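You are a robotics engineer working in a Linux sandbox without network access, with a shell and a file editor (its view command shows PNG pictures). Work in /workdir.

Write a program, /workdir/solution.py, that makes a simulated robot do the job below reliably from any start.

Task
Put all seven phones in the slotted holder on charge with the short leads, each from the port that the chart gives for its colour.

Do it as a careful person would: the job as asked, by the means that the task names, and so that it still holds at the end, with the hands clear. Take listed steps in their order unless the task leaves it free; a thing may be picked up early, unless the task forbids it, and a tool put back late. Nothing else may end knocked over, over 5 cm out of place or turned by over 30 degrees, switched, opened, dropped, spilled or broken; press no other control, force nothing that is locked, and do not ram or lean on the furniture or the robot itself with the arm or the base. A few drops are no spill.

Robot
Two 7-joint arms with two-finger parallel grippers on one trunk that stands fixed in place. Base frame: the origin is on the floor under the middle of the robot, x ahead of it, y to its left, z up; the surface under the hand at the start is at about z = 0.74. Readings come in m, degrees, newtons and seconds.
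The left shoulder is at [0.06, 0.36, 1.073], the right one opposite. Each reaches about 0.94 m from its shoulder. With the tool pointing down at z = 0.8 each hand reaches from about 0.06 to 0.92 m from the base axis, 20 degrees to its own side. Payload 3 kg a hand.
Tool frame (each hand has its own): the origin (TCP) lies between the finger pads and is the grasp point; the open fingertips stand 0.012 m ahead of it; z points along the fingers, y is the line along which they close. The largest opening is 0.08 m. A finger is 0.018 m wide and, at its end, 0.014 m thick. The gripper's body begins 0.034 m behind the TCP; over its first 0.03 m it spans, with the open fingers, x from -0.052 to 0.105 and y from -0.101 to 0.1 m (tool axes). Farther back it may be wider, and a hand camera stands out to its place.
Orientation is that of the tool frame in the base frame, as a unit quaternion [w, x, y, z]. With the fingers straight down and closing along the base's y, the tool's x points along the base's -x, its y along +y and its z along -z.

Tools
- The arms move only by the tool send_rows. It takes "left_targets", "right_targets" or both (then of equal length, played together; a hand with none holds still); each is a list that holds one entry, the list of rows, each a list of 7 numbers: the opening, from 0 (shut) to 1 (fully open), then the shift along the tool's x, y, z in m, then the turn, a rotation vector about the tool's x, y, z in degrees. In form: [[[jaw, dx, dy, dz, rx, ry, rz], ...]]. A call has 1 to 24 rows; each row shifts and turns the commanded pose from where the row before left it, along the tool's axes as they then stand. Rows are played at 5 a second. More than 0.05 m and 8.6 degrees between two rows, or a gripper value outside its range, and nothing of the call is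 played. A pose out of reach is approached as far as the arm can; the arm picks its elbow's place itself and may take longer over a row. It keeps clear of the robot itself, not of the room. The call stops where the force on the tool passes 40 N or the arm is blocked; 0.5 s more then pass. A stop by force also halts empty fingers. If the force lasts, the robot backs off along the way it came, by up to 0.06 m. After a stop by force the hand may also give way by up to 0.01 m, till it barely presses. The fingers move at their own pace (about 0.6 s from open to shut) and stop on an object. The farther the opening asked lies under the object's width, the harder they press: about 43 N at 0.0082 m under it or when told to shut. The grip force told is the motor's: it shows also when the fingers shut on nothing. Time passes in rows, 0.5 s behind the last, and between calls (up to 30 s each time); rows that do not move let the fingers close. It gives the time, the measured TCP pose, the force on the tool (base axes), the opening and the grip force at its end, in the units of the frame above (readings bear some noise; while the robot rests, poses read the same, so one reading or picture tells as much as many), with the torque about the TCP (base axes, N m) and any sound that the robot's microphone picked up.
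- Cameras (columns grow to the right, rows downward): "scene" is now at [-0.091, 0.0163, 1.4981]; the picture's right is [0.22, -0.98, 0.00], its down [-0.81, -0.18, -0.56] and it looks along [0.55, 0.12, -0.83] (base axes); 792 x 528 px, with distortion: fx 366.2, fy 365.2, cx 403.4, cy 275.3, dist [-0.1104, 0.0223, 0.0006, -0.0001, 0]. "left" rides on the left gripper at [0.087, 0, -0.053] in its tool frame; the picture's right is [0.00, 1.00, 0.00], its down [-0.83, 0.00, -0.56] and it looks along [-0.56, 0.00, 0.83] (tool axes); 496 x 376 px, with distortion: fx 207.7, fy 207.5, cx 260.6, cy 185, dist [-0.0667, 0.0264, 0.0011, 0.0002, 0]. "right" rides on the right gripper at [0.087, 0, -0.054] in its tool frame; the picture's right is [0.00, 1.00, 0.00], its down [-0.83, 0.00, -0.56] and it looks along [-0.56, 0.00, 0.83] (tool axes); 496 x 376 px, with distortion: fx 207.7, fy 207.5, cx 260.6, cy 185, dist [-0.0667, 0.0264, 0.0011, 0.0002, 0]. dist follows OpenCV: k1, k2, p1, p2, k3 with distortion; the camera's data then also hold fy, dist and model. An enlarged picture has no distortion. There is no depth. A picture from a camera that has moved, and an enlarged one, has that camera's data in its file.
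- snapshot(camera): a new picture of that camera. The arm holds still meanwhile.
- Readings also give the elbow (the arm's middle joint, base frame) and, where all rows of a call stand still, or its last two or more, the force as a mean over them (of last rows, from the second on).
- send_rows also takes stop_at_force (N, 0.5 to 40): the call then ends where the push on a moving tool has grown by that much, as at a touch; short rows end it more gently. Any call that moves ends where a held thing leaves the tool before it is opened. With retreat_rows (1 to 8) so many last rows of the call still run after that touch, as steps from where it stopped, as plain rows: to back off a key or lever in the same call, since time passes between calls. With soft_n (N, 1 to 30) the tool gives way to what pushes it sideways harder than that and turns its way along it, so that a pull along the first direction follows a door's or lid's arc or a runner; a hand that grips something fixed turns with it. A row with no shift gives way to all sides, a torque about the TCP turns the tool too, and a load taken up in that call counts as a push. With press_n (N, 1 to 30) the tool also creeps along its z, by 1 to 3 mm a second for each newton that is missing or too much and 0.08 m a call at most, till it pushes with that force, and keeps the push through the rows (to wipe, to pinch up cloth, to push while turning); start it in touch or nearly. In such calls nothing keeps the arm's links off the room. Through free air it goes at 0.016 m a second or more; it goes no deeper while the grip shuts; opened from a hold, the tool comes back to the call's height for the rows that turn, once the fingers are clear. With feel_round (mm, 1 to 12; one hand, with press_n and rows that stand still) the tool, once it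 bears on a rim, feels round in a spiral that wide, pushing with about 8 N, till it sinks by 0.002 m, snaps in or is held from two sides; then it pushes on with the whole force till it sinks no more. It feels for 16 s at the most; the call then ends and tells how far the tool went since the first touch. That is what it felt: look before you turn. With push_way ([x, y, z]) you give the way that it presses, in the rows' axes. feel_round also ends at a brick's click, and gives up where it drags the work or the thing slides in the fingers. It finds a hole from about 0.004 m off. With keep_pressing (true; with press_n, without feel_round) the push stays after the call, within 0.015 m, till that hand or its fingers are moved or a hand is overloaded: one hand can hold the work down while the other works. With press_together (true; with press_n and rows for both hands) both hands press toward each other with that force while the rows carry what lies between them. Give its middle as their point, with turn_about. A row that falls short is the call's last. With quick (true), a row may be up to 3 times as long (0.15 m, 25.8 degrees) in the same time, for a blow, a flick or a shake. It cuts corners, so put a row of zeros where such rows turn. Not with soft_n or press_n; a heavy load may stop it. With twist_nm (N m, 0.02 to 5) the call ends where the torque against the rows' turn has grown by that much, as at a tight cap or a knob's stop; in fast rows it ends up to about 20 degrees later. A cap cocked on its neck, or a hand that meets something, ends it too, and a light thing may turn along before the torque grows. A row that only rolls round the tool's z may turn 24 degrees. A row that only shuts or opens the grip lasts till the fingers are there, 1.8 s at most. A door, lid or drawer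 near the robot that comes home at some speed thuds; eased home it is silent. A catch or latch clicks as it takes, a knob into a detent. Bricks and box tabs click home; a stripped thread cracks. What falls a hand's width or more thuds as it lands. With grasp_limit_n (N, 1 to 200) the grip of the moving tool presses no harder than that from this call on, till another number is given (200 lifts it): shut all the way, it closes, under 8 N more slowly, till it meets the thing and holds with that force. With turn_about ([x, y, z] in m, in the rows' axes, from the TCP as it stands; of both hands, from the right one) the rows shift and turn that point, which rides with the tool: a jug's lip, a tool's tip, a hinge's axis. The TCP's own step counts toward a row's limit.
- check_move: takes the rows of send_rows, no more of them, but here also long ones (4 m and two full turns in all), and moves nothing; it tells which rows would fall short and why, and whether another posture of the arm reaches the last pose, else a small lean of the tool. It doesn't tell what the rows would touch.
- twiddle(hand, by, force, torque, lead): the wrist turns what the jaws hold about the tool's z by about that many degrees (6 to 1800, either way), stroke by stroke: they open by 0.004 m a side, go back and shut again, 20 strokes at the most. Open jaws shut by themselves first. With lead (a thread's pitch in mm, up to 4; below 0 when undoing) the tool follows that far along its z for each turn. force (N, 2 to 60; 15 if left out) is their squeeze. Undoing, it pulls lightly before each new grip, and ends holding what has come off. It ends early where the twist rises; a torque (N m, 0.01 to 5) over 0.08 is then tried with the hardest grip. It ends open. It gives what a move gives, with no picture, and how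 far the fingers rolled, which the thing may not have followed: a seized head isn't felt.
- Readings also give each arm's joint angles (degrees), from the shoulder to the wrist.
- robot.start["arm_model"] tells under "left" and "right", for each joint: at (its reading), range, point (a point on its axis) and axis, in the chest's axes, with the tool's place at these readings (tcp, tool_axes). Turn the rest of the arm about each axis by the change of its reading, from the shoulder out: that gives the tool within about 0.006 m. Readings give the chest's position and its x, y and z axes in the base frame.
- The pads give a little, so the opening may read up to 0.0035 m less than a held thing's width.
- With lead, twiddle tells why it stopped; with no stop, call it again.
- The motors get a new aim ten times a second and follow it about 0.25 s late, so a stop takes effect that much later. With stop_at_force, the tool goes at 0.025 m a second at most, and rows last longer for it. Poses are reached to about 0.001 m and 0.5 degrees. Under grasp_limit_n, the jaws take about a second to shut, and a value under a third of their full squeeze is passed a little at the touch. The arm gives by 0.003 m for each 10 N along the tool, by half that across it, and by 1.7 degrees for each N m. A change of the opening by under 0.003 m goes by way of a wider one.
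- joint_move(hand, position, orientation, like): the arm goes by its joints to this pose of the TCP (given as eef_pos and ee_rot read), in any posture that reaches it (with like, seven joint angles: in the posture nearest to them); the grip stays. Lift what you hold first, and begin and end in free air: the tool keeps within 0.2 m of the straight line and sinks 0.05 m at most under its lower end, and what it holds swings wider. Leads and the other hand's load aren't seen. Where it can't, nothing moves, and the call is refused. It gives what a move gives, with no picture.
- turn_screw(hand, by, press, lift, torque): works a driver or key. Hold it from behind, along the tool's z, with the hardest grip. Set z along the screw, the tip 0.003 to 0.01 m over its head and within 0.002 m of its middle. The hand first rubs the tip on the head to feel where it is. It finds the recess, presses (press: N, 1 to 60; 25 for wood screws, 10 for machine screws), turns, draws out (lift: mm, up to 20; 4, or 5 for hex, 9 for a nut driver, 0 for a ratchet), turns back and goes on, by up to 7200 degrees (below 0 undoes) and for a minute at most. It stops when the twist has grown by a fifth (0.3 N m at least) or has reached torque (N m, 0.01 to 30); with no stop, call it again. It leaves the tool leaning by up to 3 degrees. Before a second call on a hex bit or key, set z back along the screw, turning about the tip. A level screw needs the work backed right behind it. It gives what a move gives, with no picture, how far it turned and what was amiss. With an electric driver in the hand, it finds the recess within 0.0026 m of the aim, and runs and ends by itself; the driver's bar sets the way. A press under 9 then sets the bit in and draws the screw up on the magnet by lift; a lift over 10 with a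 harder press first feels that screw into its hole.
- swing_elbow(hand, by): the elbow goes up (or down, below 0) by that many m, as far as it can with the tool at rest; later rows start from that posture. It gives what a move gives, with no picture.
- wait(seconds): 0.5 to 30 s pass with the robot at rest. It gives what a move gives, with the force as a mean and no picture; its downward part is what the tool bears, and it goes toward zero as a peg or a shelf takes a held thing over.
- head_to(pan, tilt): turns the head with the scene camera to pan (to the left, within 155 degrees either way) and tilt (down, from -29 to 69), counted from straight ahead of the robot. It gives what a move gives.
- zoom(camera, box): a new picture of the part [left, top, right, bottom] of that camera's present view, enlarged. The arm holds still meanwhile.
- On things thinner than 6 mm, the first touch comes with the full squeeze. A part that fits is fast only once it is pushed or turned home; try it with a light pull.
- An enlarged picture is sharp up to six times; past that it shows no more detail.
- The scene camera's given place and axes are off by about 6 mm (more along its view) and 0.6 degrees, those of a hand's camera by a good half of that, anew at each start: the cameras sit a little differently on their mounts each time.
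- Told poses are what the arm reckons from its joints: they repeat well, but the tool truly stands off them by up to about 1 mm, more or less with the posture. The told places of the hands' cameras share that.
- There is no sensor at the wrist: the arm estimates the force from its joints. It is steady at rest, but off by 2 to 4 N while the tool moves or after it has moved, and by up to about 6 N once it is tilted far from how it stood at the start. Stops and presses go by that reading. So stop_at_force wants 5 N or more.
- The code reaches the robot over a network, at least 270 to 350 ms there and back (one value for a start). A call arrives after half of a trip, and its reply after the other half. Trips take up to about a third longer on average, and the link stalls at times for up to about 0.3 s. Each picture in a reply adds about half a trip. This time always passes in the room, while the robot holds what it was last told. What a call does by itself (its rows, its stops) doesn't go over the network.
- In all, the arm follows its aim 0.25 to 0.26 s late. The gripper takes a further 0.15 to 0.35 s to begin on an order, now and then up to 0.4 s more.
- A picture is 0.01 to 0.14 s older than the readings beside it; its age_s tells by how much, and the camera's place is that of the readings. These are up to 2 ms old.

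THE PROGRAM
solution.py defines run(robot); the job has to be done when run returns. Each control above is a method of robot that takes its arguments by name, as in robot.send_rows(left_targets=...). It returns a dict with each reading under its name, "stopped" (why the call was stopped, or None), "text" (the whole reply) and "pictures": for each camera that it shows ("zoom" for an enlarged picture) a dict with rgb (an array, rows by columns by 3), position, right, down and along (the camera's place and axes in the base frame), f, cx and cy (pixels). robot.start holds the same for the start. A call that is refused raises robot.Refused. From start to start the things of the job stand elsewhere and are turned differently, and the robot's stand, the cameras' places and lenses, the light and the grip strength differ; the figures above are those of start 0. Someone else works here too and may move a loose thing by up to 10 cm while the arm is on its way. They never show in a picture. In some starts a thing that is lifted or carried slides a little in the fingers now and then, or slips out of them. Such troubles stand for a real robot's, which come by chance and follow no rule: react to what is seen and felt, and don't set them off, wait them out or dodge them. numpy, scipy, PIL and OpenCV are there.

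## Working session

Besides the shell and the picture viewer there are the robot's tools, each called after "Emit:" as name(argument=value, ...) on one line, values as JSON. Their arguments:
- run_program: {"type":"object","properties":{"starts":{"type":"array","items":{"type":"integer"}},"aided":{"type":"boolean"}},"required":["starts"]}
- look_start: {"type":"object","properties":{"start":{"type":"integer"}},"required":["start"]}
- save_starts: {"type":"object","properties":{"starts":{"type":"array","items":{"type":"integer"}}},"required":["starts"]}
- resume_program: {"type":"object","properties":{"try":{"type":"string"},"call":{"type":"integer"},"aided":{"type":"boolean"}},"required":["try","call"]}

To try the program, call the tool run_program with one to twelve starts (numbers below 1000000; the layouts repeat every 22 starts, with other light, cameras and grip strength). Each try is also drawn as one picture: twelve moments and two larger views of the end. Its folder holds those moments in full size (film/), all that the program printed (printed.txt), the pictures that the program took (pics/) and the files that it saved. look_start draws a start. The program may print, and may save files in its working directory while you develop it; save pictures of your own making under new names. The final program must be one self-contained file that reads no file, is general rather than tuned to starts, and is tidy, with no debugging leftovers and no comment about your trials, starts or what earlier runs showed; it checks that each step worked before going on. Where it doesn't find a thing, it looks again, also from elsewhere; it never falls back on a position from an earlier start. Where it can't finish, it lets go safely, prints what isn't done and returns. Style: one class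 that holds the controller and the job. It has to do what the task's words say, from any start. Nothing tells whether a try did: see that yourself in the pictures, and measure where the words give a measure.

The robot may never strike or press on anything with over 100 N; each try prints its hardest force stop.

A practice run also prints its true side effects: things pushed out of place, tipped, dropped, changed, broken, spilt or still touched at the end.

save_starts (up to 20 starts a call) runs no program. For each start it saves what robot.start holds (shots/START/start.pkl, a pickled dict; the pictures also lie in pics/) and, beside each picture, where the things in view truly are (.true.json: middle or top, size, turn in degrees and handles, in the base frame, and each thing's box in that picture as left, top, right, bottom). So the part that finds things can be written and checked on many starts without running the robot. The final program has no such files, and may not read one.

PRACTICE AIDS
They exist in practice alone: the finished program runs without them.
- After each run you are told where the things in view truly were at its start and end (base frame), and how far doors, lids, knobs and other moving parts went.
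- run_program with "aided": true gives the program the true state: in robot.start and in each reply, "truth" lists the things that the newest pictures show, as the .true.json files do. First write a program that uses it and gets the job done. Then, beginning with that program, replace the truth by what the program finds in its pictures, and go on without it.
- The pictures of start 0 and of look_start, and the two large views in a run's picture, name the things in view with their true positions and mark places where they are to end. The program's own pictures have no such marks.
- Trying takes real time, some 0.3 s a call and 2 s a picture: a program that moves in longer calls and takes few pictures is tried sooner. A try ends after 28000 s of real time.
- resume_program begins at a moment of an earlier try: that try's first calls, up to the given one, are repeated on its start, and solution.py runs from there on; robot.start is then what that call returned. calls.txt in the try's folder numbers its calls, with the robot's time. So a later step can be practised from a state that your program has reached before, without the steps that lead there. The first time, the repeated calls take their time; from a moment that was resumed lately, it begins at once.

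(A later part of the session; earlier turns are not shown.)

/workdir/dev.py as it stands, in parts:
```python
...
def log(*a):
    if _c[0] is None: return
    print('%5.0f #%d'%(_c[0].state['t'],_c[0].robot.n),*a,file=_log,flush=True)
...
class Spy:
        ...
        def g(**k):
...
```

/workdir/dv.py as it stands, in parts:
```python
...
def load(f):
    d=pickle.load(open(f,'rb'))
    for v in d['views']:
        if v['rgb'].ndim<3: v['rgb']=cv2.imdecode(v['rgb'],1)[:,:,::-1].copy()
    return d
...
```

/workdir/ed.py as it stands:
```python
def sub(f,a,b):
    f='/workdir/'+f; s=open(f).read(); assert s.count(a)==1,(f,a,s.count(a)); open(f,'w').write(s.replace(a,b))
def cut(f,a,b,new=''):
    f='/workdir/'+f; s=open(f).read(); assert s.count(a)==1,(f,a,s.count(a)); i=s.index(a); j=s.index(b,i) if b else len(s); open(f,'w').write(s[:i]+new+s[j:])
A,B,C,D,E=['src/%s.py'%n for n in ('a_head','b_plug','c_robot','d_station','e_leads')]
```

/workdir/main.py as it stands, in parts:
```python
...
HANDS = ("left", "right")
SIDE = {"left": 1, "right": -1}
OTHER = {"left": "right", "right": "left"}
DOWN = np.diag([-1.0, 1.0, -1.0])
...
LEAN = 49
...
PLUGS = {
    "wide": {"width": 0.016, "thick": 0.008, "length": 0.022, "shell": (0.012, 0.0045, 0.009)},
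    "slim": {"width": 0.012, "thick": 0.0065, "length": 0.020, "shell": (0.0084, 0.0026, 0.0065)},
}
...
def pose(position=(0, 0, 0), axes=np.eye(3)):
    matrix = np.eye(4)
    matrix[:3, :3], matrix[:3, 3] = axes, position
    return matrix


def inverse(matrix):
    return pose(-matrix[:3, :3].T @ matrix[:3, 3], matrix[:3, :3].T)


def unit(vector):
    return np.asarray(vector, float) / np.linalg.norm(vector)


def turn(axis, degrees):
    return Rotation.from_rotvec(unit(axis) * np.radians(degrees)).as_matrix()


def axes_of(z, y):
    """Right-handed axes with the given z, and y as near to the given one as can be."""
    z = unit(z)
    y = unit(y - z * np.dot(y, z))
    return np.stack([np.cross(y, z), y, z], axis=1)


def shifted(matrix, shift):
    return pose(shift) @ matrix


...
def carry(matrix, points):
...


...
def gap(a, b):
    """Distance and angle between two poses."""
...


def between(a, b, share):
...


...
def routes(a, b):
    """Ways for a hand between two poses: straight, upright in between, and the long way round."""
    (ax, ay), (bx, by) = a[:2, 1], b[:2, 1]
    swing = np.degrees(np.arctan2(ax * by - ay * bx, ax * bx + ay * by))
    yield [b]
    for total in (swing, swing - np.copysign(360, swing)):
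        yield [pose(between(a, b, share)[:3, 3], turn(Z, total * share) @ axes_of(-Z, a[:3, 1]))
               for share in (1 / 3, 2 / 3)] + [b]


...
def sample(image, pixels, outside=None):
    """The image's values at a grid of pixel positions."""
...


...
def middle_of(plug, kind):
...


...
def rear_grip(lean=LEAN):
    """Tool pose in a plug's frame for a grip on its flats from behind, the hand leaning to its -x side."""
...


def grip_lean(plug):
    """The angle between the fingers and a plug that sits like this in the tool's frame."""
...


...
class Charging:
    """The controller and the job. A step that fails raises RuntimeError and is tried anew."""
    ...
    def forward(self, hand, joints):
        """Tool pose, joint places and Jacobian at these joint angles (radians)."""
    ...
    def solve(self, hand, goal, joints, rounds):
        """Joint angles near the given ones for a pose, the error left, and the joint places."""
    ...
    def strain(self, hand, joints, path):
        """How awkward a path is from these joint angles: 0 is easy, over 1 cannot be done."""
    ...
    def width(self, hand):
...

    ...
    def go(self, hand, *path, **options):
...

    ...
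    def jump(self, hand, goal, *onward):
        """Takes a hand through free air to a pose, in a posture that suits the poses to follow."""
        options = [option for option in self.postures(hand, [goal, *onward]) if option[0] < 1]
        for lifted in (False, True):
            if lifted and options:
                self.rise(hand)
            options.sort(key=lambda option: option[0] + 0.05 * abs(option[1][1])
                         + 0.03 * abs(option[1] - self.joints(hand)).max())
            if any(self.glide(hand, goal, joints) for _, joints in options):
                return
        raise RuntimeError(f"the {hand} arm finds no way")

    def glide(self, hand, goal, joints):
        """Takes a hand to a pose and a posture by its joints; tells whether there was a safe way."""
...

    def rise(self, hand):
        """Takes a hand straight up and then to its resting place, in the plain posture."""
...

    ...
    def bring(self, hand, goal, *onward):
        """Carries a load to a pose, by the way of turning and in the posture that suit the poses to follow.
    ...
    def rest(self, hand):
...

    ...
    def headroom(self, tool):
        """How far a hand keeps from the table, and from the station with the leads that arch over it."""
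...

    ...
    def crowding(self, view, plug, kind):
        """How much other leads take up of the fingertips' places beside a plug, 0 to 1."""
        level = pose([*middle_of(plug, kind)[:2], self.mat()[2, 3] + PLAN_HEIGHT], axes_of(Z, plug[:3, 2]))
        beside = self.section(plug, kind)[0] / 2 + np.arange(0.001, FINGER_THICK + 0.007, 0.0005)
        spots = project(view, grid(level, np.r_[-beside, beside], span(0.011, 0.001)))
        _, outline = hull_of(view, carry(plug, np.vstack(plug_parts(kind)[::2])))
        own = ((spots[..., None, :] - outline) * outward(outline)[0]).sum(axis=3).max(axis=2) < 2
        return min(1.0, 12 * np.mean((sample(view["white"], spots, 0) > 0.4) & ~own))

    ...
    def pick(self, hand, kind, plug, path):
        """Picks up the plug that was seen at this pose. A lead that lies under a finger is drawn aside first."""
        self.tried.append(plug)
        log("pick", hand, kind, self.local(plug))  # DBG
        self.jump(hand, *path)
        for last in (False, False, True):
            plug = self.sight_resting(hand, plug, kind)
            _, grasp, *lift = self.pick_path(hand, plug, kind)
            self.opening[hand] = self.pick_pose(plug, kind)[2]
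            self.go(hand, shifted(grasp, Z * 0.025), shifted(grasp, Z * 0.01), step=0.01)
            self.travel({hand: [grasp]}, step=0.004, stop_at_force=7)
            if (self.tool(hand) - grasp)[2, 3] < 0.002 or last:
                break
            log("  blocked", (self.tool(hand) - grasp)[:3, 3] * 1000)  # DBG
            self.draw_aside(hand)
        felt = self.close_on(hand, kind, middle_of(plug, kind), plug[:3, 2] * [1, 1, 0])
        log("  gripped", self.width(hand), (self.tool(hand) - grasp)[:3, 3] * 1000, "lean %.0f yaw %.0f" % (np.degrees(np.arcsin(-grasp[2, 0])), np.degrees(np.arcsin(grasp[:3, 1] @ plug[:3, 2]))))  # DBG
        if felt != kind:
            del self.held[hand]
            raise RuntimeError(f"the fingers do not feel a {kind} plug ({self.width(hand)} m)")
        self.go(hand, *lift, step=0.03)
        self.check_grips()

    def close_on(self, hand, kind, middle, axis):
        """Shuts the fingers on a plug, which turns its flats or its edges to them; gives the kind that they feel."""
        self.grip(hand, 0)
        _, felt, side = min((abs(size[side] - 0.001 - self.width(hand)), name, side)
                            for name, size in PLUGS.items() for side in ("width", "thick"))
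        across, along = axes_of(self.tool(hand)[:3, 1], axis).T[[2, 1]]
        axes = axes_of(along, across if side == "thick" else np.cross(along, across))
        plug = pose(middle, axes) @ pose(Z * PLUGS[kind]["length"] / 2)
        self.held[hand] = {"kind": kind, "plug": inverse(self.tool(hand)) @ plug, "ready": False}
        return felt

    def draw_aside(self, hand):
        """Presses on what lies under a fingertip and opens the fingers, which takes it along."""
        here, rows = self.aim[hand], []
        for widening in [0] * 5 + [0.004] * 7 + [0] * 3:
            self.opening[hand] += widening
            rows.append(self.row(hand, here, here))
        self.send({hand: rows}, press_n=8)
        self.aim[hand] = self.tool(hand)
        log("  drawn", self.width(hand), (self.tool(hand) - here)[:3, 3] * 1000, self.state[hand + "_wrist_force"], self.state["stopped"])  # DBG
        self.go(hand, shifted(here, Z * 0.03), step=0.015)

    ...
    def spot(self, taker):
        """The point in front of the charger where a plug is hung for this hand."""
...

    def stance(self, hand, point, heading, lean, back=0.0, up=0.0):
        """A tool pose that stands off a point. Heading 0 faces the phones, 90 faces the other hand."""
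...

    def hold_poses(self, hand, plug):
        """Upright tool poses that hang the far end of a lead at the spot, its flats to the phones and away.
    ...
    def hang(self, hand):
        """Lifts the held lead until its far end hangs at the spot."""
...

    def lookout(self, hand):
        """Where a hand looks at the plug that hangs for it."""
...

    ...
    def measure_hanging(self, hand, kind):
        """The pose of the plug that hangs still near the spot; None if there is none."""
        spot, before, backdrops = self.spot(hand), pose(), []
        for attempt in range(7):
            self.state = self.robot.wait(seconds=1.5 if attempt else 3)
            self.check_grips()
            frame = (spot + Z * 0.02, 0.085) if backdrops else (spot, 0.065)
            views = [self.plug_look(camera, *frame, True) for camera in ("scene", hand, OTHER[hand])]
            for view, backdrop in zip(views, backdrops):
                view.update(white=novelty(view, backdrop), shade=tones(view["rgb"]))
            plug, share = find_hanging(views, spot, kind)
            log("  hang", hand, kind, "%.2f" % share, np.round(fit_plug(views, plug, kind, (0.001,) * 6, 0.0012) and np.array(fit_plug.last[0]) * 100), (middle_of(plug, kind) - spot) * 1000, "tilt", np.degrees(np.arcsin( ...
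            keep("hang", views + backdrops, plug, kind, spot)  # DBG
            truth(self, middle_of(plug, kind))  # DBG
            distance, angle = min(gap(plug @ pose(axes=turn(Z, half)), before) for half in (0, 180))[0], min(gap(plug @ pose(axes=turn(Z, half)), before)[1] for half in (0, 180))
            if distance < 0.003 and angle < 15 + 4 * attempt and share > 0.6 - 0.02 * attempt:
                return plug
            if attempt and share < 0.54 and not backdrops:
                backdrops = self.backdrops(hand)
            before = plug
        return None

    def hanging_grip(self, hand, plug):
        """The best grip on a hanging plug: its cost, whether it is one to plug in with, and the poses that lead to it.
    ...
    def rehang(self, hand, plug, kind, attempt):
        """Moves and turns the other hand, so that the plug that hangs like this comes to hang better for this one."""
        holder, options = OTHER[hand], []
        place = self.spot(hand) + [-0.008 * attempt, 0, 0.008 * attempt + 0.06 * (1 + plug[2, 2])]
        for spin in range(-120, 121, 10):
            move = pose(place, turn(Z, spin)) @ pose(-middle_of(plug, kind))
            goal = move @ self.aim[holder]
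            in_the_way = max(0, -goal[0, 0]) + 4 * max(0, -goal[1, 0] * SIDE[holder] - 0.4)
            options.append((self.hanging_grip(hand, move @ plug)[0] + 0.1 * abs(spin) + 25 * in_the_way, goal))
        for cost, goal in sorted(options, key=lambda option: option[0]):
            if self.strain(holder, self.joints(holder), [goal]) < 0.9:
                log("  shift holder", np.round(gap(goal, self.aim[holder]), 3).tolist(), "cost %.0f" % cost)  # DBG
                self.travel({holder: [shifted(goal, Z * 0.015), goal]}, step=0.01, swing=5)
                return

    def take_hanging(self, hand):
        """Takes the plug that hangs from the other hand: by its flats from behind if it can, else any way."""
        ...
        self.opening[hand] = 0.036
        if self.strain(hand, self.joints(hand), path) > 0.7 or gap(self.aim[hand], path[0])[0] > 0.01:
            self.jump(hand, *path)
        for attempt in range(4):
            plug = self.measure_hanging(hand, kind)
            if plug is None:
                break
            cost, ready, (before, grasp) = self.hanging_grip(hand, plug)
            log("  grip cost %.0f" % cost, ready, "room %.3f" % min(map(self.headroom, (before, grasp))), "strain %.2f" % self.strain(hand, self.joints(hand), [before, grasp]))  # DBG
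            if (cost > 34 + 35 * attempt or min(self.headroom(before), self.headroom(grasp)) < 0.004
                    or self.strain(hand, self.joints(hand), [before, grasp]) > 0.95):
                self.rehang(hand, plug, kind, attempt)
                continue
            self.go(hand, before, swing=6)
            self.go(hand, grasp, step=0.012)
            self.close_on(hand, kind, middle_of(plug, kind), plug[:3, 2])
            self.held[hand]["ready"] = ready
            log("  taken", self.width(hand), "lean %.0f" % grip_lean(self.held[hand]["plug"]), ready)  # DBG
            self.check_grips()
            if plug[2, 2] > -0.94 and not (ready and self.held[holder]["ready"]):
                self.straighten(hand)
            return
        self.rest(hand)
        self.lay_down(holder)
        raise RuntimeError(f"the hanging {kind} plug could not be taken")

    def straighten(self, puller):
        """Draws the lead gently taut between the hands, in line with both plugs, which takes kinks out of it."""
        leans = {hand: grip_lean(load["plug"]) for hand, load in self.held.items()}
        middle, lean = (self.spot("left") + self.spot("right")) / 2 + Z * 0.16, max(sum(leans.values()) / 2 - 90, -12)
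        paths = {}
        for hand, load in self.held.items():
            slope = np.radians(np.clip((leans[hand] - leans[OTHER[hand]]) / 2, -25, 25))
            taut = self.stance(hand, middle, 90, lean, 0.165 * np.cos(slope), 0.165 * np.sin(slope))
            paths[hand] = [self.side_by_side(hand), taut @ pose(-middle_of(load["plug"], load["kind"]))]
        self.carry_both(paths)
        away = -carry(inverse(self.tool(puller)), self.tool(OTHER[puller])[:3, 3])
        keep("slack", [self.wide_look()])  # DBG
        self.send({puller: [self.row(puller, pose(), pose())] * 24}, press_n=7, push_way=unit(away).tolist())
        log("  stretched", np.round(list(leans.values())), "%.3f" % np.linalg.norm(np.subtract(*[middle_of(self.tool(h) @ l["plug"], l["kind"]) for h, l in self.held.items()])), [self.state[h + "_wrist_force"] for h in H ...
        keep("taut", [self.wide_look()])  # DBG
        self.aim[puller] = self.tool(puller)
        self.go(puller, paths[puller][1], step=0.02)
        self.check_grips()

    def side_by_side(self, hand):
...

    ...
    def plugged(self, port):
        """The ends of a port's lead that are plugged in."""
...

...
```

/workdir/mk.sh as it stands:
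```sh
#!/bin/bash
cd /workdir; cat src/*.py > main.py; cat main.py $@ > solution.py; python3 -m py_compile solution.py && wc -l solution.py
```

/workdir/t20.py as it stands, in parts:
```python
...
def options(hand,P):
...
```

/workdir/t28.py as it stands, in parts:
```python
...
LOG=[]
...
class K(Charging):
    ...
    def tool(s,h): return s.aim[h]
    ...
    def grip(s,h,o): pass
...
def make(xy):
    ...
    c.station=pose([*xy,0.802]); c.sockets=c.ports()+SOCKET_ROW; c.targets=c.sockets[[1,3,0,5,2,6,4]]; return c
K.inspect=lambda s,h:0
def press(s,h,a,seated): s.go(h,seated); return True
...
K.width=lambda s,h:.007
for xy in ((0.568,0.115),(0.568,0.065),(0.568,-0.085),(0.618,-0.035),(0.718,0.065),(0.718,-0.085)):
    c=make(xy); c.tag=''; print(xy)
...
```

```bash
cd /workdir; cat > p8.py <<'E'
from ed import *
cut(E,'    def close_on(','    def draw_aside(','''    def close_on(self, hand, kind, middle, axis, ready=False):
        """Shuts the fingers on a plug, which turns its flats or its edges to them; gives the kind that they feel."""
        self.grip(hand, 0)
        _, felt, side = min((abs(size[side] - 0.001 - self.width(hand)), name, side)
                            for name, size in PLUGS.items() for side in ("width", "thick"))
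        along = axis @ self.tool(hand)[:3, :3] * [1, 0, 1]
        plug = pose(carry(inverse(self.tool(hand)), middle) * [1, 0, 1], axes_of(along, -Y))
        plug = plug @ pose(Z * PLUGS[kind]["length"] / 2, turn(Z, 90 * (side == "width")))
        self.held[hand] = {"kind": kind, "plug": plug, "ready": ready and side == "thick"}
        return felt

''')
cut(E,'''            distance, angle = min(gap(plug @''','''            if distance < 0.003''','''            distance, angle = min((gap(plug @ pose(axes=turn(Z, half)), before) for half in (0, 180)), key=max)
''')
sub(E,'0.06 * (1 + plug[2, 2])','0.045 * (1 + plug[2, 2])')
sub(E,'in_the_way = max(0, -goal[0, 0]) + 4 * max(0, -goal[1, 0] * SIDE[holder] - 0.4)','in_the_way = max(0, -goal[0, 0] - 0.5) + 2 * max(0, -goal[1, 0] * SIDE[holder] - 0.4)')
sub(E,'25 * in_the_way','50 * in_the_way')
sub(E,'''plug[:3, 2])
            self.held[hand]["ready"] = ready
''','''plug[:3, 2], ready)
''')
sub(E,'if plug[2, 2] > -0.94 and not (ready and self.held[holder]["ready"]):','if not self.held[hand]["ready"] or plug[2, 2] > -0.94 and not self.held[holder]["ready"]:')
sub(C,'''        for lifted in (False, True):
            if lifted and options:
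                self.rise(hand)
            options.sort(key=lambda option: option[0] + 0.05 * abs(option[1][1])
                         + 0.03 * abs(option[1] - self.joints(hand)).max())
            if any(self.glide(hand, goal, joints) for _, joints in options):
                return
''','''        high = shifted(goal, Z * max(0.05, 1.05 - goal[2, 3]))
        for lifted in (False, True):
            if lifted and options:
                self.rise(hand)
            options.sort(key=lambda option: option[0] + 0.05 * abs(option[1][1])
                         + 0.03 * abs(option[1] - self.joints(hand)).max())
            if any(self.glide(hand, goal, joints) for _, joints in options):
                return
            for _, joints in options:
                if self.glide(hand, high, self.solve(hand, high, joints, 30)[0]) and self.glide(hand, goal, joints):
                    return
''')
E
python3 p8.py; ./mk.sh dev.py
cat > t48.py <<'E'
import re
src=open('t28.py').read(); exec(src[:src.index('for xy in')])
# straighten feasibility and grips
K.send=lambda s,*a,**k:True
K.check_grips=lambda s:0
main.truth=lambda *a:0
for xy in ((0.568,0.115),(0.568,-0.085),(0.618,-0.035),(0.718,0.065),(0.718,-0.085)):
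  for taker in HANDS:
    c=make(xy); c.tag=''; out=[]
    for la,lb in ((90,49),(90,110),(49,75),(49,120),(125,49),(60,49)):
        LOG.clear(); c.held={}
        for h in HANDS: c.rest(h)
        holder=OTHER[taker]
        c.held[holder]={'kind':'wide','plug':inverse(rear_grip(la))@pose(axes=turn(Z,90*(la!=49))),'ready':False}
        c.hang(holder); c.jump(taker,c.lookout(taker),c.stance(taker,c.spot(taker),90,LEAN,.008,.015),c.side_by_side(taker)); c.go(taker,c.stance(taker,c.spot(taker),90,LEAN,.008,.015))
        c.held[taker]={'kind':'slim','plug':inverse(rear_grip(lb)),'ready':False}; LOG.clear()
        c.straighten(taker)
        P={h:c.tool(h)@c.held[h]['plug'] for h in HANDS}; d=unit(P['left'][:3,3]-P['right'][:3,3])
        W=[c.forward(h,c.J[h])[1][5] for h in HANDS]
        out.append('%s a%.0f,%.0f w%.2f'%([l for l in LOG if 'stretched' not in l] or '',np.degrees(np.arccos(d@P['left'][:3,2])),np.degrees(np.arccos(-d@P['right'][:3,2])),np.linalg.norm(W[0]-W[1])))
    print(xy,taker[0],*out,sep=' | ')
c=make((.618,-.035))
for tilt,way,roll in ((0,0,0),(0,0,25),(0,0,45),(0,0,80),(10,0,0),(10,180,0),(18,0,0),(18,180,0),(30,0,0),(30,180,0),(30,90,0),(70,0,0),(70,180,0),(70,90,0),(70,180,45),(100,180,45)):
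    plug=pose(c.spot('right'),turn(Z,way)@turn(X,tilt)@turn(Z,90-way)@DOWN@turn(Z,roll))@pose(Z*.01)
    t=time.time(); cost,ready,(b,g)=c.hanging_grip('right',plug); t=time.time()-t
    m=inverse(g)@plug
    print(tilt,way,roll,'dir',plug[:3,2].round(2),'cost %.0f'%cost,ready,'lean %.0f'%grip_lean(m),'toolz',g[:3,2].round(2),'y',g[:3,1].round(2),'mid',(middle_of(m,'slim')*1000).round(1),'room %.3f'%c.headroom(g),'%.3fs'%t)
E
python3 t48.py
```

```text
1775 solution.py
(0.568, 0.115) | l |  a9,8 w0.33 |  a0,0 w0.42 |  a16,16 w0.32 |  a10,10 w0.35 | ['  bring right 2.00 1', ':r2.00', ':r2.00'] a12,12 w0.29 |  a24,23 w0.32
(0.568, 0.115) | r | ['  bring left 1.92 3', ':l1.46', ':l1.82'] a8,9 w0.24 |  a0,0 w0.43 |  a16,16 w0.33 |  a10,10 w0.37 | ['  bring left 2.00 1', ':l2.00', ':l2.00'] a12,12 w0.32 |  a23,24 w0.33
(0.568, -0.085) | l |  a9,8 w0.33 |  a0,0 w0.43 |  a16,16 w0.33 |  a10,10 w0.37 | ['  bring right 2.00 1', ':r2.00', ':r2.00'] a12,12 w0.32 |  a24,23 w0.33
(0.568, -0.085) | r | ['  bring left 2.00 1', ':l2.00', ':l2.00'] a8,9 w0.28 |  a0,0 w0.42 |  a16,16 w0.32 |  a10,10 w0.35 | ['  bring left 2.00 1', ':l2.00', ':l2.00'] a12,12 w0.29 |  a23,24 w0.32
(0.618, -0.035) | l |  a9,8 w0.33 |  a0,0 w0.43 |  a16,16 w0.33 |  a10,10 w0.36 | ['  bring right 2.00 1', ':r2.00', ':r2.00'] a12,12 w0.29 |  a24,23 w0.33
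(0.618, -0.035) | r | ['  bring left 1.84 3', ':l1.10', ':l1.74'] a8,9 w0.24 |  a0,0 w0.43 |  a16,16 w0.33 |  a10,10 w0.36 | ['  bring left 1.84 3', ':l1.00', ':l1.74'] a12,12 w0.30 |  a23,24 w0.33
(0.718, 0.065) | l |  a9,8 w0.32 |  a0,0 w0.42 |  a16,16 w0.32 |  a10,10 w0.35 | ['  bring right 0.33 stages 1'] a12,12 w0.36 |  a24,23 w0.32
(0.718, 0.065) | r | ['  bring left 0.32 stages 1'] a8,9 w0.32 |  a0,0 w0.42 |  a16,16 w0.32 |  a10,10 w0.35 | ['  bring left 0.32 stages 1'] a12,12 w0.37 |  a23,24 w0.32
(0.718, -0.085) | l |  a9,8 w0.32 |  a0,0 w0.42 |  a16,16 w0.32 |  a10,10 w0.35 | ['  bring right 0.32 stages 1'] a12,12 w0.37 |  a24,23 w0.32
(0.718, -0.085) | r | ['  bring left 0.32 stages 1'] a8,9 w0.32 |  a0,0 w0.42 |  a16,16 w0.32 |  a10,10 w0.35 | ['  bring left 0.33 stages 1'] a12,12 w0.36 |  a23,24 w0.32
0 0 0 dir [ 0.  0. -1.] cost 0 True lean 49 toolz [ 0.    0.75 -0.66] y [-1.  0.  0.] mid [ 5.3  0.  16.6] room 0.027 0.006s
0 0 25 dir [ 0.  0. -1.] cost 18 True lean 49 toolz [ 0.14  0.74 -0.66] y [-0.98  0.18  0.  ] mid [ 5.3  0.  16.6] room 0.032 0.007s
0 0 45 dir [ 0.  0. -1.] cost 38 True lean 49 toolz [ 0.38  0.65 -0.66] y [-0.86  0.51  0.  ] mid [ 5.3  0.  16.6] room 0.039 0.006s
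0 0 80 dir [ 0.  0. -1.] cost 51 False lean 49 toolz [ 0.01  0.75 -0.66] y [-1.    0.01  0.  ] mid [ 0.7 -0.   5.7] room 0.021 0.006s
10 0 0 dir [ 0.    0.17 -0.98] cost 10 True lean 49 toolz [ 0.    0.86 -0.52] y [-1.  0.  0.] mid [ 5.3  0.  16.6] room 0.021 0.006s
10 180 0 dir [-0.   -0.17 -0.98] cost 1 True lean 58 toolz [-0.    0.74 -0.67] y [-1. -0.  0.] mid [ 6.6 -0.  16.2] room 0.027 0.006s
18 0 0 dir [ 0.    0.31 -0.95] cost 18 True lean 49 toolz [ 0.    0.92 -0.39] y [-1.  0.  0.] mid [ 5.3  0.  16.6] room 0.007 0.006s
18 180 0 dir [-0.   -0.31 -0.95] cost 51 False lean 66 toolz [-0.    0.74 -0.67] y [-1. -0.  0.] mid [2.2 0.  6. ] room 0.023 0.006s
30 0 0 dir [ 0.    0.5  -0.87] cost 18 True lean 37 toolz [ 0.    0.92 -0.39] y [-1.  0.  0.] mid [ 3.4  0.  16.5] room 0.005 0.006s
30 180 0 dir [-0.   -0.5  -0.87] cost 51 False lean 78 toolz [-0.    0.74 -0.67] y [-1. -0.  0.] mid [ 2.9 -0.   5.6] room 0.023 0.008s
30 90 0 dir [-0.5   0.   -0.87] cost 30 True lean 49 toolz [-0.33  0.75 -0.57] y [-0.87  0.    0.5 ] mid [ 5.3  0.  16.6] room -0.018 0.006s
70 0 0 dir [ 0.    0.94 -0.34] cost 50 True lean 29 toolz [0.   0.99 0.16] y [-1.  0.  0.] mid [ 2.2 -0.  16. ] room -0.042 0.006s
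70 180 0 dir [-0.   -0.94 -0.34] cost 51 False lean 118 toolz [-0.    0.74 -0.67] y [-1.  0.  0.] mid [1.9 0.  4. ] room 0.021 0.006s
70 90 0 dir [-0.94  0.   -0.34] cost 70 True lean 49 toolz [-0.62  0.75 -0.22] y [-0.34 -0.    0.94] mid [ 5.3 -0.  16.6] room -0.056 0.006s
70 180 45 dir [-0.   -0.94 -0.34] cost 52 False lean 118 toolz [ 0.03  0.74 -0.67] y [-1.    0.01 -0.03] mid [ 1.9 -0.   4. ] room 0.024 0.006s
100 180 45 dir [-0.   -0.98  0.17] cost 71 False lean 128 toolz [ 0.02  0.47 -0.88] y [-1.   -0.01 -0.03] mid [1.  0.  4.2] room 0.028 0.006s
```

```bash
cd /workdir; cat > t49.py <<'E'
src=open('t28.py').read(); exec(src[:src.index('for xy in')])
K.send=lambda s,*a,**k:True
K.check_grips=lambda s:0
for xy,taker,la,lb in (((0.568,0.115),'right',90,49),((0.568,0.115),'right',90,110),((0.618,-0.035),'left',125,49)):
    c=make(xy); c.tag=''; c.held={}
    for h in HANDS: c.rest(h)
    holder=OTHER[taker]
    c.held[holder]={'kind':'wide','plug':inverse(rear_grip(la))@pose(axes=turn(Z,90*(la!=49))),'ready':False}
    c.hang(holder); print('hold',c.aim[holder][:3,3],c.aim[holder][:3,0],np.degrees(c.J[holder]).round())
    c.held[taker]={'kind':'slim','plug':inverse(rear_grip(lb)),'ready':False}
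    def cb(p):
        h=holder
        for g in p[h]:
            s=c.strain(h,c.J[h],[g]); c.go(h,g); print('  ',g[:3,3],'%.2f'%s,np.degrees(c.J[h]).round())
    c.carry_both=cb; c.straighten(taker)
E
python3 t49.py; grep -B3 -A3 -E ' l n[0-9]+ .* r n' runs/022_start8/moves.txt | sed -n 1,12p | cut -c1-220
```

```text
hold [0.4788 0.0645 1.1634] [ 1. -0.  0.] [-94. -99.  41. 108.  87. 139. 119.]
   [0.43   0.1345 0.9654] 2.00 [-65. -92.  73. 146.  95. 112. 119.]
   [0.43   0.1785 1.0432] 2.00 [-61. -99.  63. 146.  81. 106. 119.]
hold [0.4788 0.0645 1.1634] [ 1. -0.  0.] [-94. -99.  41. 108.  87. 139. 119.]
   [0.43   0.1345 0.9654] 2.00 [-65. -92.  73. 146.  95. 112. 119.]
   [0.43  0.191 0.96 ] 2.00 [-62. -94.  74. 149.  88. 103. 119.]
hold [ 0.5411 -0.0405  1.182 ] [ 1. -0.  0.] [  40.    3.   -6.   99.    0.   78. -147.]
   [ 0.48   -0.1105  0.9654] 0.15 [ 37.  -4.  -9. 143.  30.  35. -87.]
   [ 0.48   -0.1542  1.0531] 0.31 [ 32. -12.  -5. 134.  -4.  59. -60.]
56 105.3 send_ r n4 p[0.417, -0.004, 0.842] q[22, 17, 17, 139, 104, 32, -150] F[1.8, 0.6, -2.8] w0.0363  (16 26) 
57 107.0 send_ r n4 p[0.418, 0.031, 0.831] q[24, 22, 18, 134, 106, 30, -150] F[1.2, 0.5, -3.0] w0.0363  (1 30) 
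58 108.5 send_ r n1 p[0.418, 0.031, 0.831] q[24, 22, 18, 134, 106, 30, -150] F[0.6, 0.7, -2.3] w0.0055  
59 113.0 send_ l n18 p[0.429, -0.001, 0.85] q[-45, 72, 62, 136, -92, 9, -6] F[-0.8, -0.4, 0.2] w0.0150 r n18 p[0.43, -0.058, 1.142] q[16, -16, 21, 124, 6, 71, -56] F[0.8, -0.4, -1.1] w0.0055  (8 4) (8 24) 
60 114.4 send_ l n1 p[0.429, -0.001, 0.85] q[-45, 72, 62, 136, -92, 9, -6] F[-0.5, -1.2, 0.4] w0.0361  
61 116.6 send_ l n6 p[0.428, 0.119, 0.93] q[-74, 58, 90, 151, -62, 39, -24] F[-0.3, -3.3, 0.5] w0.0361  (10 9) 
62 120.4 wait  
--
70 130.4 send_ l n5 p[0.446, 0.035, 0.836] q[-53, 78, 60, 138, -83, 8, -31] F[-1.1, -0.5, 2.3] w0.0361  (8 6) 
71 131.9 send_ l n3 p[0.434, 0.003, 0.827] q[-45, 77, 58, 134, -95, 4, -16] F[-0.1, 0.2, 3.1] w0.0361  (5 4) 
72 133.3 send_ l n1 p[0.434, 0.003, 0.827] q[-45, 77, 58, 134, -95, 4, -16] F[-0.2, 0.8, 2.0] w0.0070  
73 137.7 send_ l n14 p[0.524, 0.33, 1.05] q[-95, 67, 106, 134, -46, 72, -52] F[-0.1, -0.6, 1.1] w0.0070 r n14 p[0.504, 0.142, 1.015] q[34, 18, 15, 109, -8, 39, 9] F[1.3, 1.1, -0.2] w0.0055  (8 9) (13 29) 
```

```bash
cd /workdir; python3 - <<'E'
from ed import *
sub(A,'''    yield [b]
''','''    if gap(a, b)[1] < 170:
        yield [b]
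''')
E
cat > test_kink.py <<'E'

import random
MOST_TROUBLES=12
_o={n:getattr(Charging,n) for n in('hang','carry_both','inspect','connect','survey','hardship')}
F={'type':None,'first':None}
def _drop(s,h,why):
    log('INJECT',why,h); s.grip(h,.03); s.state=s.robot.wait(seconds=.5); s.grip(h,0); F['type']=F['more'].pop(0) if F['more'] else None; s.troubles-=1; raise RuntimeError('injected '+why)
def _hang(s,h):
    if F['type']=='whole' and not s.held[h]['ready']:
        hold=min(s.hold_poses(h,s.held[h]['plug']),key=lambda o:o[0]+max(.4,s.strain(h,s.joints(h),[o[1]])))[1]
        f=random.choice([.6,1]); s.bring(h,between(s.aim[h],hold,f)); _drop(s,h,'whole %.1f'%f)
    _o['hang'](s,h)
def _carry(s,p):
    _o['carry_both'](s,p)
    if F['type'] in('slim1','wide1') and all(l['ready'] for l in s.held.values()):
        _drop(s,[h for h,l in s.held.items() if l['kind']==F['type'][:4]][0],F['type'])
def _inspect(s,h):
    if F['type']==s.held[h]['kind']+'2': _drop(s,h,F['type'])
    _o['inspect'](s,h)
def _survey(s):
    r=_o['survey'](s)
    if F['first'] is None: F['first']=[f[2] for f in r]
    return r
def _hardship(s,f):
    return _o['hardship'](s,f)-0.8*all(gap(f[2],p)[0]>.03 for p in F['first'])+1
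def _connect(s,port):
    F['more']=F['plan'].pop(0) if F['plan'] else [None]; F['type']=F['more'].pop(0); log('PLAN',F['type'],F['more'])
    return _o['connect'](s,port)
def _undone(s): return [p for p in F['ports'] if len(s.plugged(p))<2]
Charging.hang=_hang; Charging.carry_both=_carry; Charging.inspect=_inspect; Charging.connect=_connect; Charging.survey=_survey; Charging.hardship=_hardship; Charging.undone=_undone
_run0=run
def run(robot):
    random.seed(float(np.sum(robot.start['pictures']['scene']['rgb'])))
    F['plan']=[['whole','whole'],[random.choice(['wide2','wide2','slim1','wide1'])]]
    F['ports']=sorted(random.sample(range(7),2))
    _run0(robot)
E
./mk.sh dev.py test_kink.py; python3 t28.py | cut -c1-150 | head -30
cat > t50.py <<'E'
# offline smoke test of take_hanging on saved pictures
src=open('t28.py').read(); exec(src[:src.index('K.inspect')])
main.truth=lambda *a:0
d=load('runs/024_start6/k035_hang.pkl'); E=load('runs/024_start6/k059_hang.pkl')
c=make(d['station'][:2,3]); c.station=d['station']; c.tag=''
for h in HANDS: c.rest(h)
class Rb:
    def wait(s,**k): return c.state
c.robot=Rb(); up=[0]
def look(s,cam,*a): return dict([v for v in (E if s.aim['left'][2,3]>up[0] else d)['views'] if v['camera']==cam][0])
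K.look=look; K.width=lambda s,h:.0057; K.send=lambda s,*a,**k:True
c.held['left']={'kind':'wide','plug':inverse(rear_grip(90))@pose(axes=turn(Z,90)),'ready':False}
c.hang('left'); up[0]=c.aim['left'][2,3]+.05; LOG.clear()
try: c.take_hanging('right')
finally: print(*LOG,sep='\n')
E
python3 t50.py
```

```text
1812 solution.py
(0.568, 0.115)
   1 r slim 1.83/1.43 j:hang3 grip cost 0 True room 0.027 strain 0.33 grip cost 17 True room 0.031 strain 0.52 bright 0.70 S3 bleft 0.79 S4
   2 r slim 1.83/1.43 j:hang3 grip cost 0 True room 0.027 strain 0.33 grip cost 17 True room 0.031 strain 0.52 bright 0.74 S3 bleft 0.80 S4
   3 l wide 2.16/1.76 grip cost 0 True room 0.027 strain 0.43 grip cost 17 True room 0.031 strain 0.73 over:l0.73 bright 0.67 S1 bleft 0.80 S2 wide:l0
   4 l wide 2.00/1.60 grip cost 0 True room 0.027 strain 0.43 grip cost 17 True room 0.031 strain 0.72 over:l0.72 bright 0.77 S4 bleft 0.84 S2 wide:l0
   5 l wide 2.31/1.91 grip cost 0 True room 0.027 strain 0.43 grip cost 17 True room 0.031 strain 0.95 over:l0.94 over:l0.95 bright 0.72 S1 bleft 0.87
   6 l wide 2.11/1.71 grip cost 0 True room 0.027 strain 0.43 grip cost 17 True room 0.031 strain 0.94 over:l0.94 bright 0.76 S4 bleft 0.89 S2 wide:l0
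   7 r slim 2.38/1.98 j:hang3 grip cost 0 True room 0.027 strain 0.33 grip cost 17 True room 0.031 strain 0.52 bright 0.75 S3 bleft 0.95 S4 wide:l0.82
(0.568, 0.065)
   1 r slim 1.86/1.46 grip cost 0 True room 0.027 strain 0.34 grip cost 17 True room 0.031 strain 0.50 bright 0.73 S3 bleft 0.81 S4 wide:l0.71
   2 l wide 1.94/1.54 j:pick3 grip cost 0 True room 0.027 strain 0.43 grip cost 17 True room 0.031 strain 0.62 bright 0.77 S4 bleft 0.81 S2 wide:l0.74
   3 l wide 2.27/1.87 grip cost 0 True room 0.027 strain 0.43 grip cost 17 True room 0.031 strain 0.62 bright 0.68 1 bleft 0.85 S2 wide:l0.77 wide:l0.
   4 l wide 2.08/1.68 grip cost 0 True room 0.027 strain 0.43 grip cost 17 True room 0.031 strain 0.62 bright 0.75 S4 bleft 0.88 S2 wide:l0.80 wide:l0
   5 l wide 2.37/1.97 grip cost 0 True room 0.027 strain 0.43 grip cost 17 True room 0.031 strain 0.69 bright 0.76 S4 bleft 0.90 S2 wide:l0.81 wide:l0
   6 l wide 2.13/1.73 grip cost 0 True room 0.027 strain 0.43 grip cost 17 True room 0.031 strain 0.69 bright 0.73 S4 bleft 0.91 S2 wide:l0.82 wide:l0
   7 r slim 2.38/1.98 grip cost 0 True room 0.027 strain 0.34 grip cost 17 True room 0.031 strain 0.50 bright 0.74 S3 bleft 0.93 S3 wide:l0.82 wide:l0
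(0.568, -0.085)
   1 l wide 2.11/1.71 j:hang3 grip cost 0 True room 0.027 strain 0.34 grip cost 17 True room 0.031 strain 0.51 bright 0.73 S3 bleft 0.94 S4 wide:l0.81
   2 l wide 2.13/1.73 j:hang3 grip cost 0 True room 0.027 strain 0.34 grip cost 17 True room 0.031 strain 0.51 bright 0.71 S3 bleft 0.95 S4 wide:l0.82
   3 l wide 2.38/1.98 j:hang3 grip cost 0 True room 0.027 strain 0.34 grip cost 17 True room 0.031 strain 0.51 bright 0.74 S3 bleft 0.95 S4 wide:l0.82
   4 l wide 2.12/1.72 j:hang3 grip cost 0 True room 0.027 strain 0.34 grip cost 17 True room 0.031 strain 0.50 bright 0.62 S3 bleft 0.94 S4 wide:l0.81
   5 l wide 2.34/1.94 j:hang3 grip cost 0 True room 0.027 strain 0.34 grip cost 17 True room 0.031 strain 0.51 bright 0.71 S3 bleft 0.93 S4 wide:l0.79
   6 l wide 2.05/1.65 j:hang3 grip cost 0 True room 0.027 strain 0.34 grip cost 17 True room 0.031 strain 0.52 bright 0.57 S3 bleft 0.90 S4 wide:l0.77
   7 l wide 2.24/1.84 j:hang3 grip cost 0 True room 0.027 strain 0.34 grip cost 17 True room 0.031 strain 0.51 bright 0.67 S3 bleft 0.86 S3 wide:l0.74
(0.618, -0.035)
   1 l wide 1.86/1.46 grip cost 0 True room 0.027 strain 0.37 grip cost 17 True room 0.031 strain 0.46 bright 0.66 S4 bleft 0.81 S4
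   2 l wide 1.90/1.50 grip cost 0 True room 0.027 strain 0.37 grip cost 17 True room 0.031 strain 0.45 bright 0.66 S5 bleft 0.83 S4 wide:l0.70 wide:l0
   3 l wide 2.17/1.77 grip cost 0 True room 0.027 strain 0.37 grip cost 17 True room 0.031 strain 0.45 bright 0.67 S4 bleft 0.84 S4 wide:l0.71 wide:l0
   4 l wide 1.93/1.53 grip cost 0 True room 0.027 strain 0.37 grip cost 17 True room 0.031 strain 0.45 bright 0.61 S5 bleft 0.85 S4 wide:l0.71 wide:l0
   5 l wide 2.17/1.77 grip cost 0 True room 0.027 strain 0.37 grip cost 17 True room 0.031 strain 0.46 bright 0.66 S4 bleft 0.84 S4 wide:l0.71 wide:l0
  hang right slim 0.65 [49. 58. 90.] [13.3771 28.2012 48.6837] tilt [  4. -70.] twist -87 
  hang right slim 0.65 [49. 58. 90.] [13.3771 28.2012 48.6837] tilt [  4. -70.] twist -87 
  grip cost 54 False room 0.012 strain 0.25
  shift holder [0.036, 0.0] cost 54
  hang right slim 0.65 [49. 58. 90.] [13.3771 28.2012 48.6837] tilt [  4. -70.] twist -87 
  hang right slim 0.65 [49. 58. 90.] [13.3771 28.2012 48.6837] tilt [  4. -70.] twist -87 
  grip cost 54 False room 0.012 strain 0.25
  taken 0.0057 lean 118 False
  stretched [ 90. 118.] 0.330 [[0.0, 0.0, 0.0], [0.0, 0.0, 0.0]] None
```

Emit:
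run_program(starts=[6,4,1,7], aided=true)

```text
start 6: the program ran to its end; ended at 715 s after 385 calls; force stops 0; side effects: none; picture: runs/025_start6/film.png
truly, at the start (base frame, m): short lead middle [0.449, -0.002, 0.742]; wide plug middle [0.455, 0.184, 0.744], turned 86.0 degrees; slim plug middle [0.443, -0.186, 0.743], turned 89.0 degrees; short lead middle [0.483, -0.014, 0.742]; wide plug middle [0.483, 0.172, 0.744], turned 88.0 degrees; slim plug middle [0.483, -0.198, 0.743], turned 93.0 degrees; short lead middle [0.497, -0.065, 0.742]; wide plug middle [0.495, 0.121, 0.744], turned 89.0 degrees; slim plug middle [0.499, -0.248, 0.743], turned 92.0 degrees; short lead middle [0.533, -0.014, 0.742]; wide plug middle [0.533, 0.172, 0.744], turned 88.0 degrees; slim plug middle [0.533, -0.198, 0.743], turned 93.0 degrees; short lead middle [0.549, -0.078, 0.742]; wide plug middle [0.548, 0.108, 0.744], turned 88.0 degrees; slim plug middle [0.55, -0.262, 0.743], turned 91.0 degrees; short lead middle [0.574, -0.001, 0.742]
truly, at the end (base frame, m): short lead middle [0.468, -0.094, 0.744]; wide plug middle [0.46, 0.002, 0.748], turned 126.0 degrees; slim plug middle [0.601, -0.061, 0.746], turned -35.0 degrees; short lead middle [0.701, -0.065, 0.874]; wide plug middle [0.668, -0.035, 0.812], turned 90.0 degrees; slim plug middle [0.734, -0.111, 0.89], turned -89.0 degrees; short lead middle [0.73, -0.173, 0.876]; wide plug middle [0.668, -0.111, 0.812], turned -90.0 degrees; slim plug middle [0.734, -0.149, 0.89], turned 89.0 degrees; short lead middle [0.533, -0.014, 0.742]; wide plug middle [0.533, 0.172, 0.744], turned 88.0 degrees; slim plug middle [0.533, -0.198, 0.743], turned 92.0 degrees; short lead middle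 [0.549, -0.078, 0.742]; wide plug middle [0.548, 0.108, 0.744], turned 88.0 degrees; slim plug middle [0.55, -0.262, 0.743], turned 92.0 degrees; short lead middle [0.574, -0.001, 0.742]
Trouble: injected whole 1.0.
Trouble: injected whole 1.0.
Trouble: the wide plug is not where it was seen.
Trouble: the wide plug is not where it was seen.
Trouble: injected wide2.
real time 1661

start 4: the program ran to its end; ended at 542 s after 280 calls; force stops 0; side effects: none; picture: runs/025_start4/film.png
truly, at the start (base frame, m): short lead middle [0.345, 0.073, 0.742]; wide plug middle [0.344, 0.259, 0.744], turned 89.0 degrees; slim plug middle [0.346, -0.111, 0.743], turned 91.0 degrees; short lead middle [0.383, 0.086, 0.742]; wide plug middle [0.383, 0.272, 0.744], turned 88.0 degrees; slim plug middle [0.383, -0.098, 0.743], turned 93.0 degrees; short lead middle [0.408, 0.042, 0.742]; wide plug middle [0.408, 0.228, 0.744], turned 88.0 degrees; slim plug middle [0.408, -0.142, 0.743], turned 93.0 degrees; short lead middle [0.444, 0.1, 0.742]; wide plug middle [0.446, 0.285, 0.744], turned 88.0 degrees; slim plug middle [0.442, -0.084, 0.743], turned 116.0 degrees; short lead middle [0.463, 0.015, 0.742]; wide plug middle [0.457, 0.2, 0.744], turned 94.0 degrees; slim plug middle [0.474, -0.169, 0.743], turned 92.0 degrees; short lead middle [0.483, 0.086, 0.742]
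truly, at the end (base frame, m): short lead middle [0.384, 0.029, 0.743]; wide plug middle [0.425, 0.145, 0.745], turned 125.0 degrees; slim plug middle [0.477, 0.025, 0.747], turned -4.0 degrees; short lead middle [0.618, 0.188, 0.879]; wide plug middle [0.568, 0.103, 0.812], turned -90.0 degrees; slim plug middle [0.634, 0.179, 0.89], turned 90.0 degrees; short lead middle [0.615, 0.058, 0.869]; wide plug middle [0.568, 0.065, 0.812], turned -90.0 degrees; slim plug middle [0.634, -0.011, 0.89], turned 90.0 degrees; short lead middle [0.444, 0.1, 0.742]; wide plug middle [0.446, 0.285, 0.744], turned 91.0 degrees; slim plug middle [0.443, -0.084, 0.743], turned 83.0 degrees; short lead middle [0.463, 0.015, 0.742]; wide plug middle [0.457, 0.2, 0.744], turned 93.0 degrees; slim plug middle [0.474, -0.169, 0.743], turned 93.0 degrees; short lead middle [0.483, 0.086, 0.742]
Trouble: injected whole 0.6.
Trouble: injected whole 1.0.
Trouble: the slim plug is not in the fingers (0.0 m).
Trouble: injected slim1.
real time 1255

start 1: the program ran to its end; ended at 615 s after 338 calls; force stops 0; side effects: none; picture: runs/025_start1/film.png
truly, at the start (base frame, m): short lead middle [0.346, 0.062, 0.743]; wide plug middle [0.349, 0.242, 0.744], turned 116.0 degrees; slim plug middle [0.376, -0.117, 0.743], turned -14.0 degrees; short lead middle [0.382, 0.148, 0.743]; wide plug middle [0.371, 0.333, 0.744], turned 99.0 degrees; slim plug middle [0.387, -0.035, 0.743], turned 88.0 degrees; short lead middle [0.366, 0.083, 0.744]; wide plug middle [0.342, 0.256, 0.752], turned 149.0 degrees; slim plug middle [0.336, -0.096, 0.743], turned 50.0 degrees; short lead middle [0.42, 0.138, 0.742]; wide plug middle [0.409, 0.324, 0.744], turned 94.0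 degrees; slim plug middle [0.431, -0.045, 0.743], turned 125.0 degrees; short lead middle [0.458, 0.092, 0.742]; wide plug middle [0.458, 0.278, 0.744], turned 88.0 degrees; slim plug middle [0.458, -0.092, 0.743], turned 93.0 degrees; short lead middle [0.501, 0.148, 0.742]
truly, at the end (base frame, m): short lead middle [0.606, 0.144, 0.864]; wide plug middle [0.568, 0.077, 0.812], turned -90.0 degrees; slim plug middle [0.634, 0.153, 0.89], turned 91.0 degrees; short lead middle [0.393, 0.126, 0.742]; wide plug middle [0.369, 0.31, 0.744], turned 101.0 degrees; slim plug middle [0.393, -0.057, 0.743], turned 93.0 degrees; short lead middle [0.406, 0.051, 0.746]; wide plug middle [0.431, -0.1, 0.744], turned -61.0 degrees; slim plug middle [0.506, 0.087, 0.746], turned 22.0 degrees; short lead middle [0.64, 0.038, 0.854]; wide plug middle [0.567, 0.039, 0.813], turned -89.0 degrees; slim plug middle [0.634, 0.001, 0.89], turned 91.0 degrees; short lead middle [0.458, 0.092, 0.742]; wide plug middle [0.458, 0.278, 0.744], turned 88.0 degrees; slim plug middle [0.458, -0.091, 0.743], turned 95.0 degrees; short lead middle [0.502, 0.148, 0.742]
Trouble: injected whole 0.6.
Trouble: injected whole 1.0.
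Trouble: injected wide2.
real time 1443

start 7: the program ran to its end; ended at 739 s after 405 calls; force stops 0; side effects: none; picture: runs/025_start7/film.png
truly, at the start (base frame, m): short lead middle [0.344, 0.039, 0.742]; wide plug middle [0.354, 0.225, 0.744], turned 85.0 degrees; slim plug middle [0.334, -0.144, 0.743], turned 88.0 degrees; short lead middle [0.383, 0.086, 0.742]; wide plug middle [0.383, 0.272, 0.744], turned 88.0 degrees; slim plug middle [0.383, -0.098, 0.743], turned 93.0 degrees; short lead middle [0.407, 0.022, 0.742]; wide plug middle [0.406, 0.208, 0.744], turned 88.0 degrees; slim plug middle [0.408, -0.162, 0.743], turned 91.0 degrees; short lead middle [0.425, 0.088, 0.742]; wide plug middle [0.422, 0.274, 0.744], turned 89.0 degrees; slim plug middle [0.427, -0.096, 0.743], turned 92.0 degrees; short lead middle [0.456, 0.039, 0.742]; wide plug middle [0.454, 0.225, 0.744], turned 89.0 degrees; slim plug middle [0.458, -0.145, 0.743], turned 92.0 degrees; short lead middle [0.483, 0.086, 0.742]
truly, at the end (base frame, m): short lead middle [0.408, 0.083, 0.745]; wide plug middle [0.44, -0.009, 0.748], turned -115.0 degrees; slim plug middle [0.481, 0.03, 0.746], turned -9.0 degrees; short lead middle [0.605, 0.093, 0.86]; wide plug middle [0.568, 0.027, 0.812], turned -90.0 degrees; slim plug middle [0.634, 0.103, 0.89], turned 91.0 degrees; short lead middle [0.649, -0.033, 0.884]; wide plug middle [0.568, -0.049, 0.812], turned -90.0 degrees; slim plug middle [0.634, 0.027, 0.89], turned 89.0 degrees; short lead middle [0.423, 0.088, 0.742]; wide plug middle [0.422, 0.274, 0.744], turned 87.0 degrees; slim plug middle [0.427, -0.096, 0.743], turned 103.0 degrees; short lead middle [0.459, 0.039, 0.742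]; wide plug middle [0.454, 0.225, 0.744], turned 89.0 degrees; slim plug middle [0.46, -0.144, 0.743], turned 27.0 degrees; short lead middle [0.482, 0.086, 0.742]
Trouble: injected whole 1.0.
Trouble: the wide plug is not where it was seen.
Trouble: injected whole 0.6.
Trouble: injected wide2.
real time 1776
```

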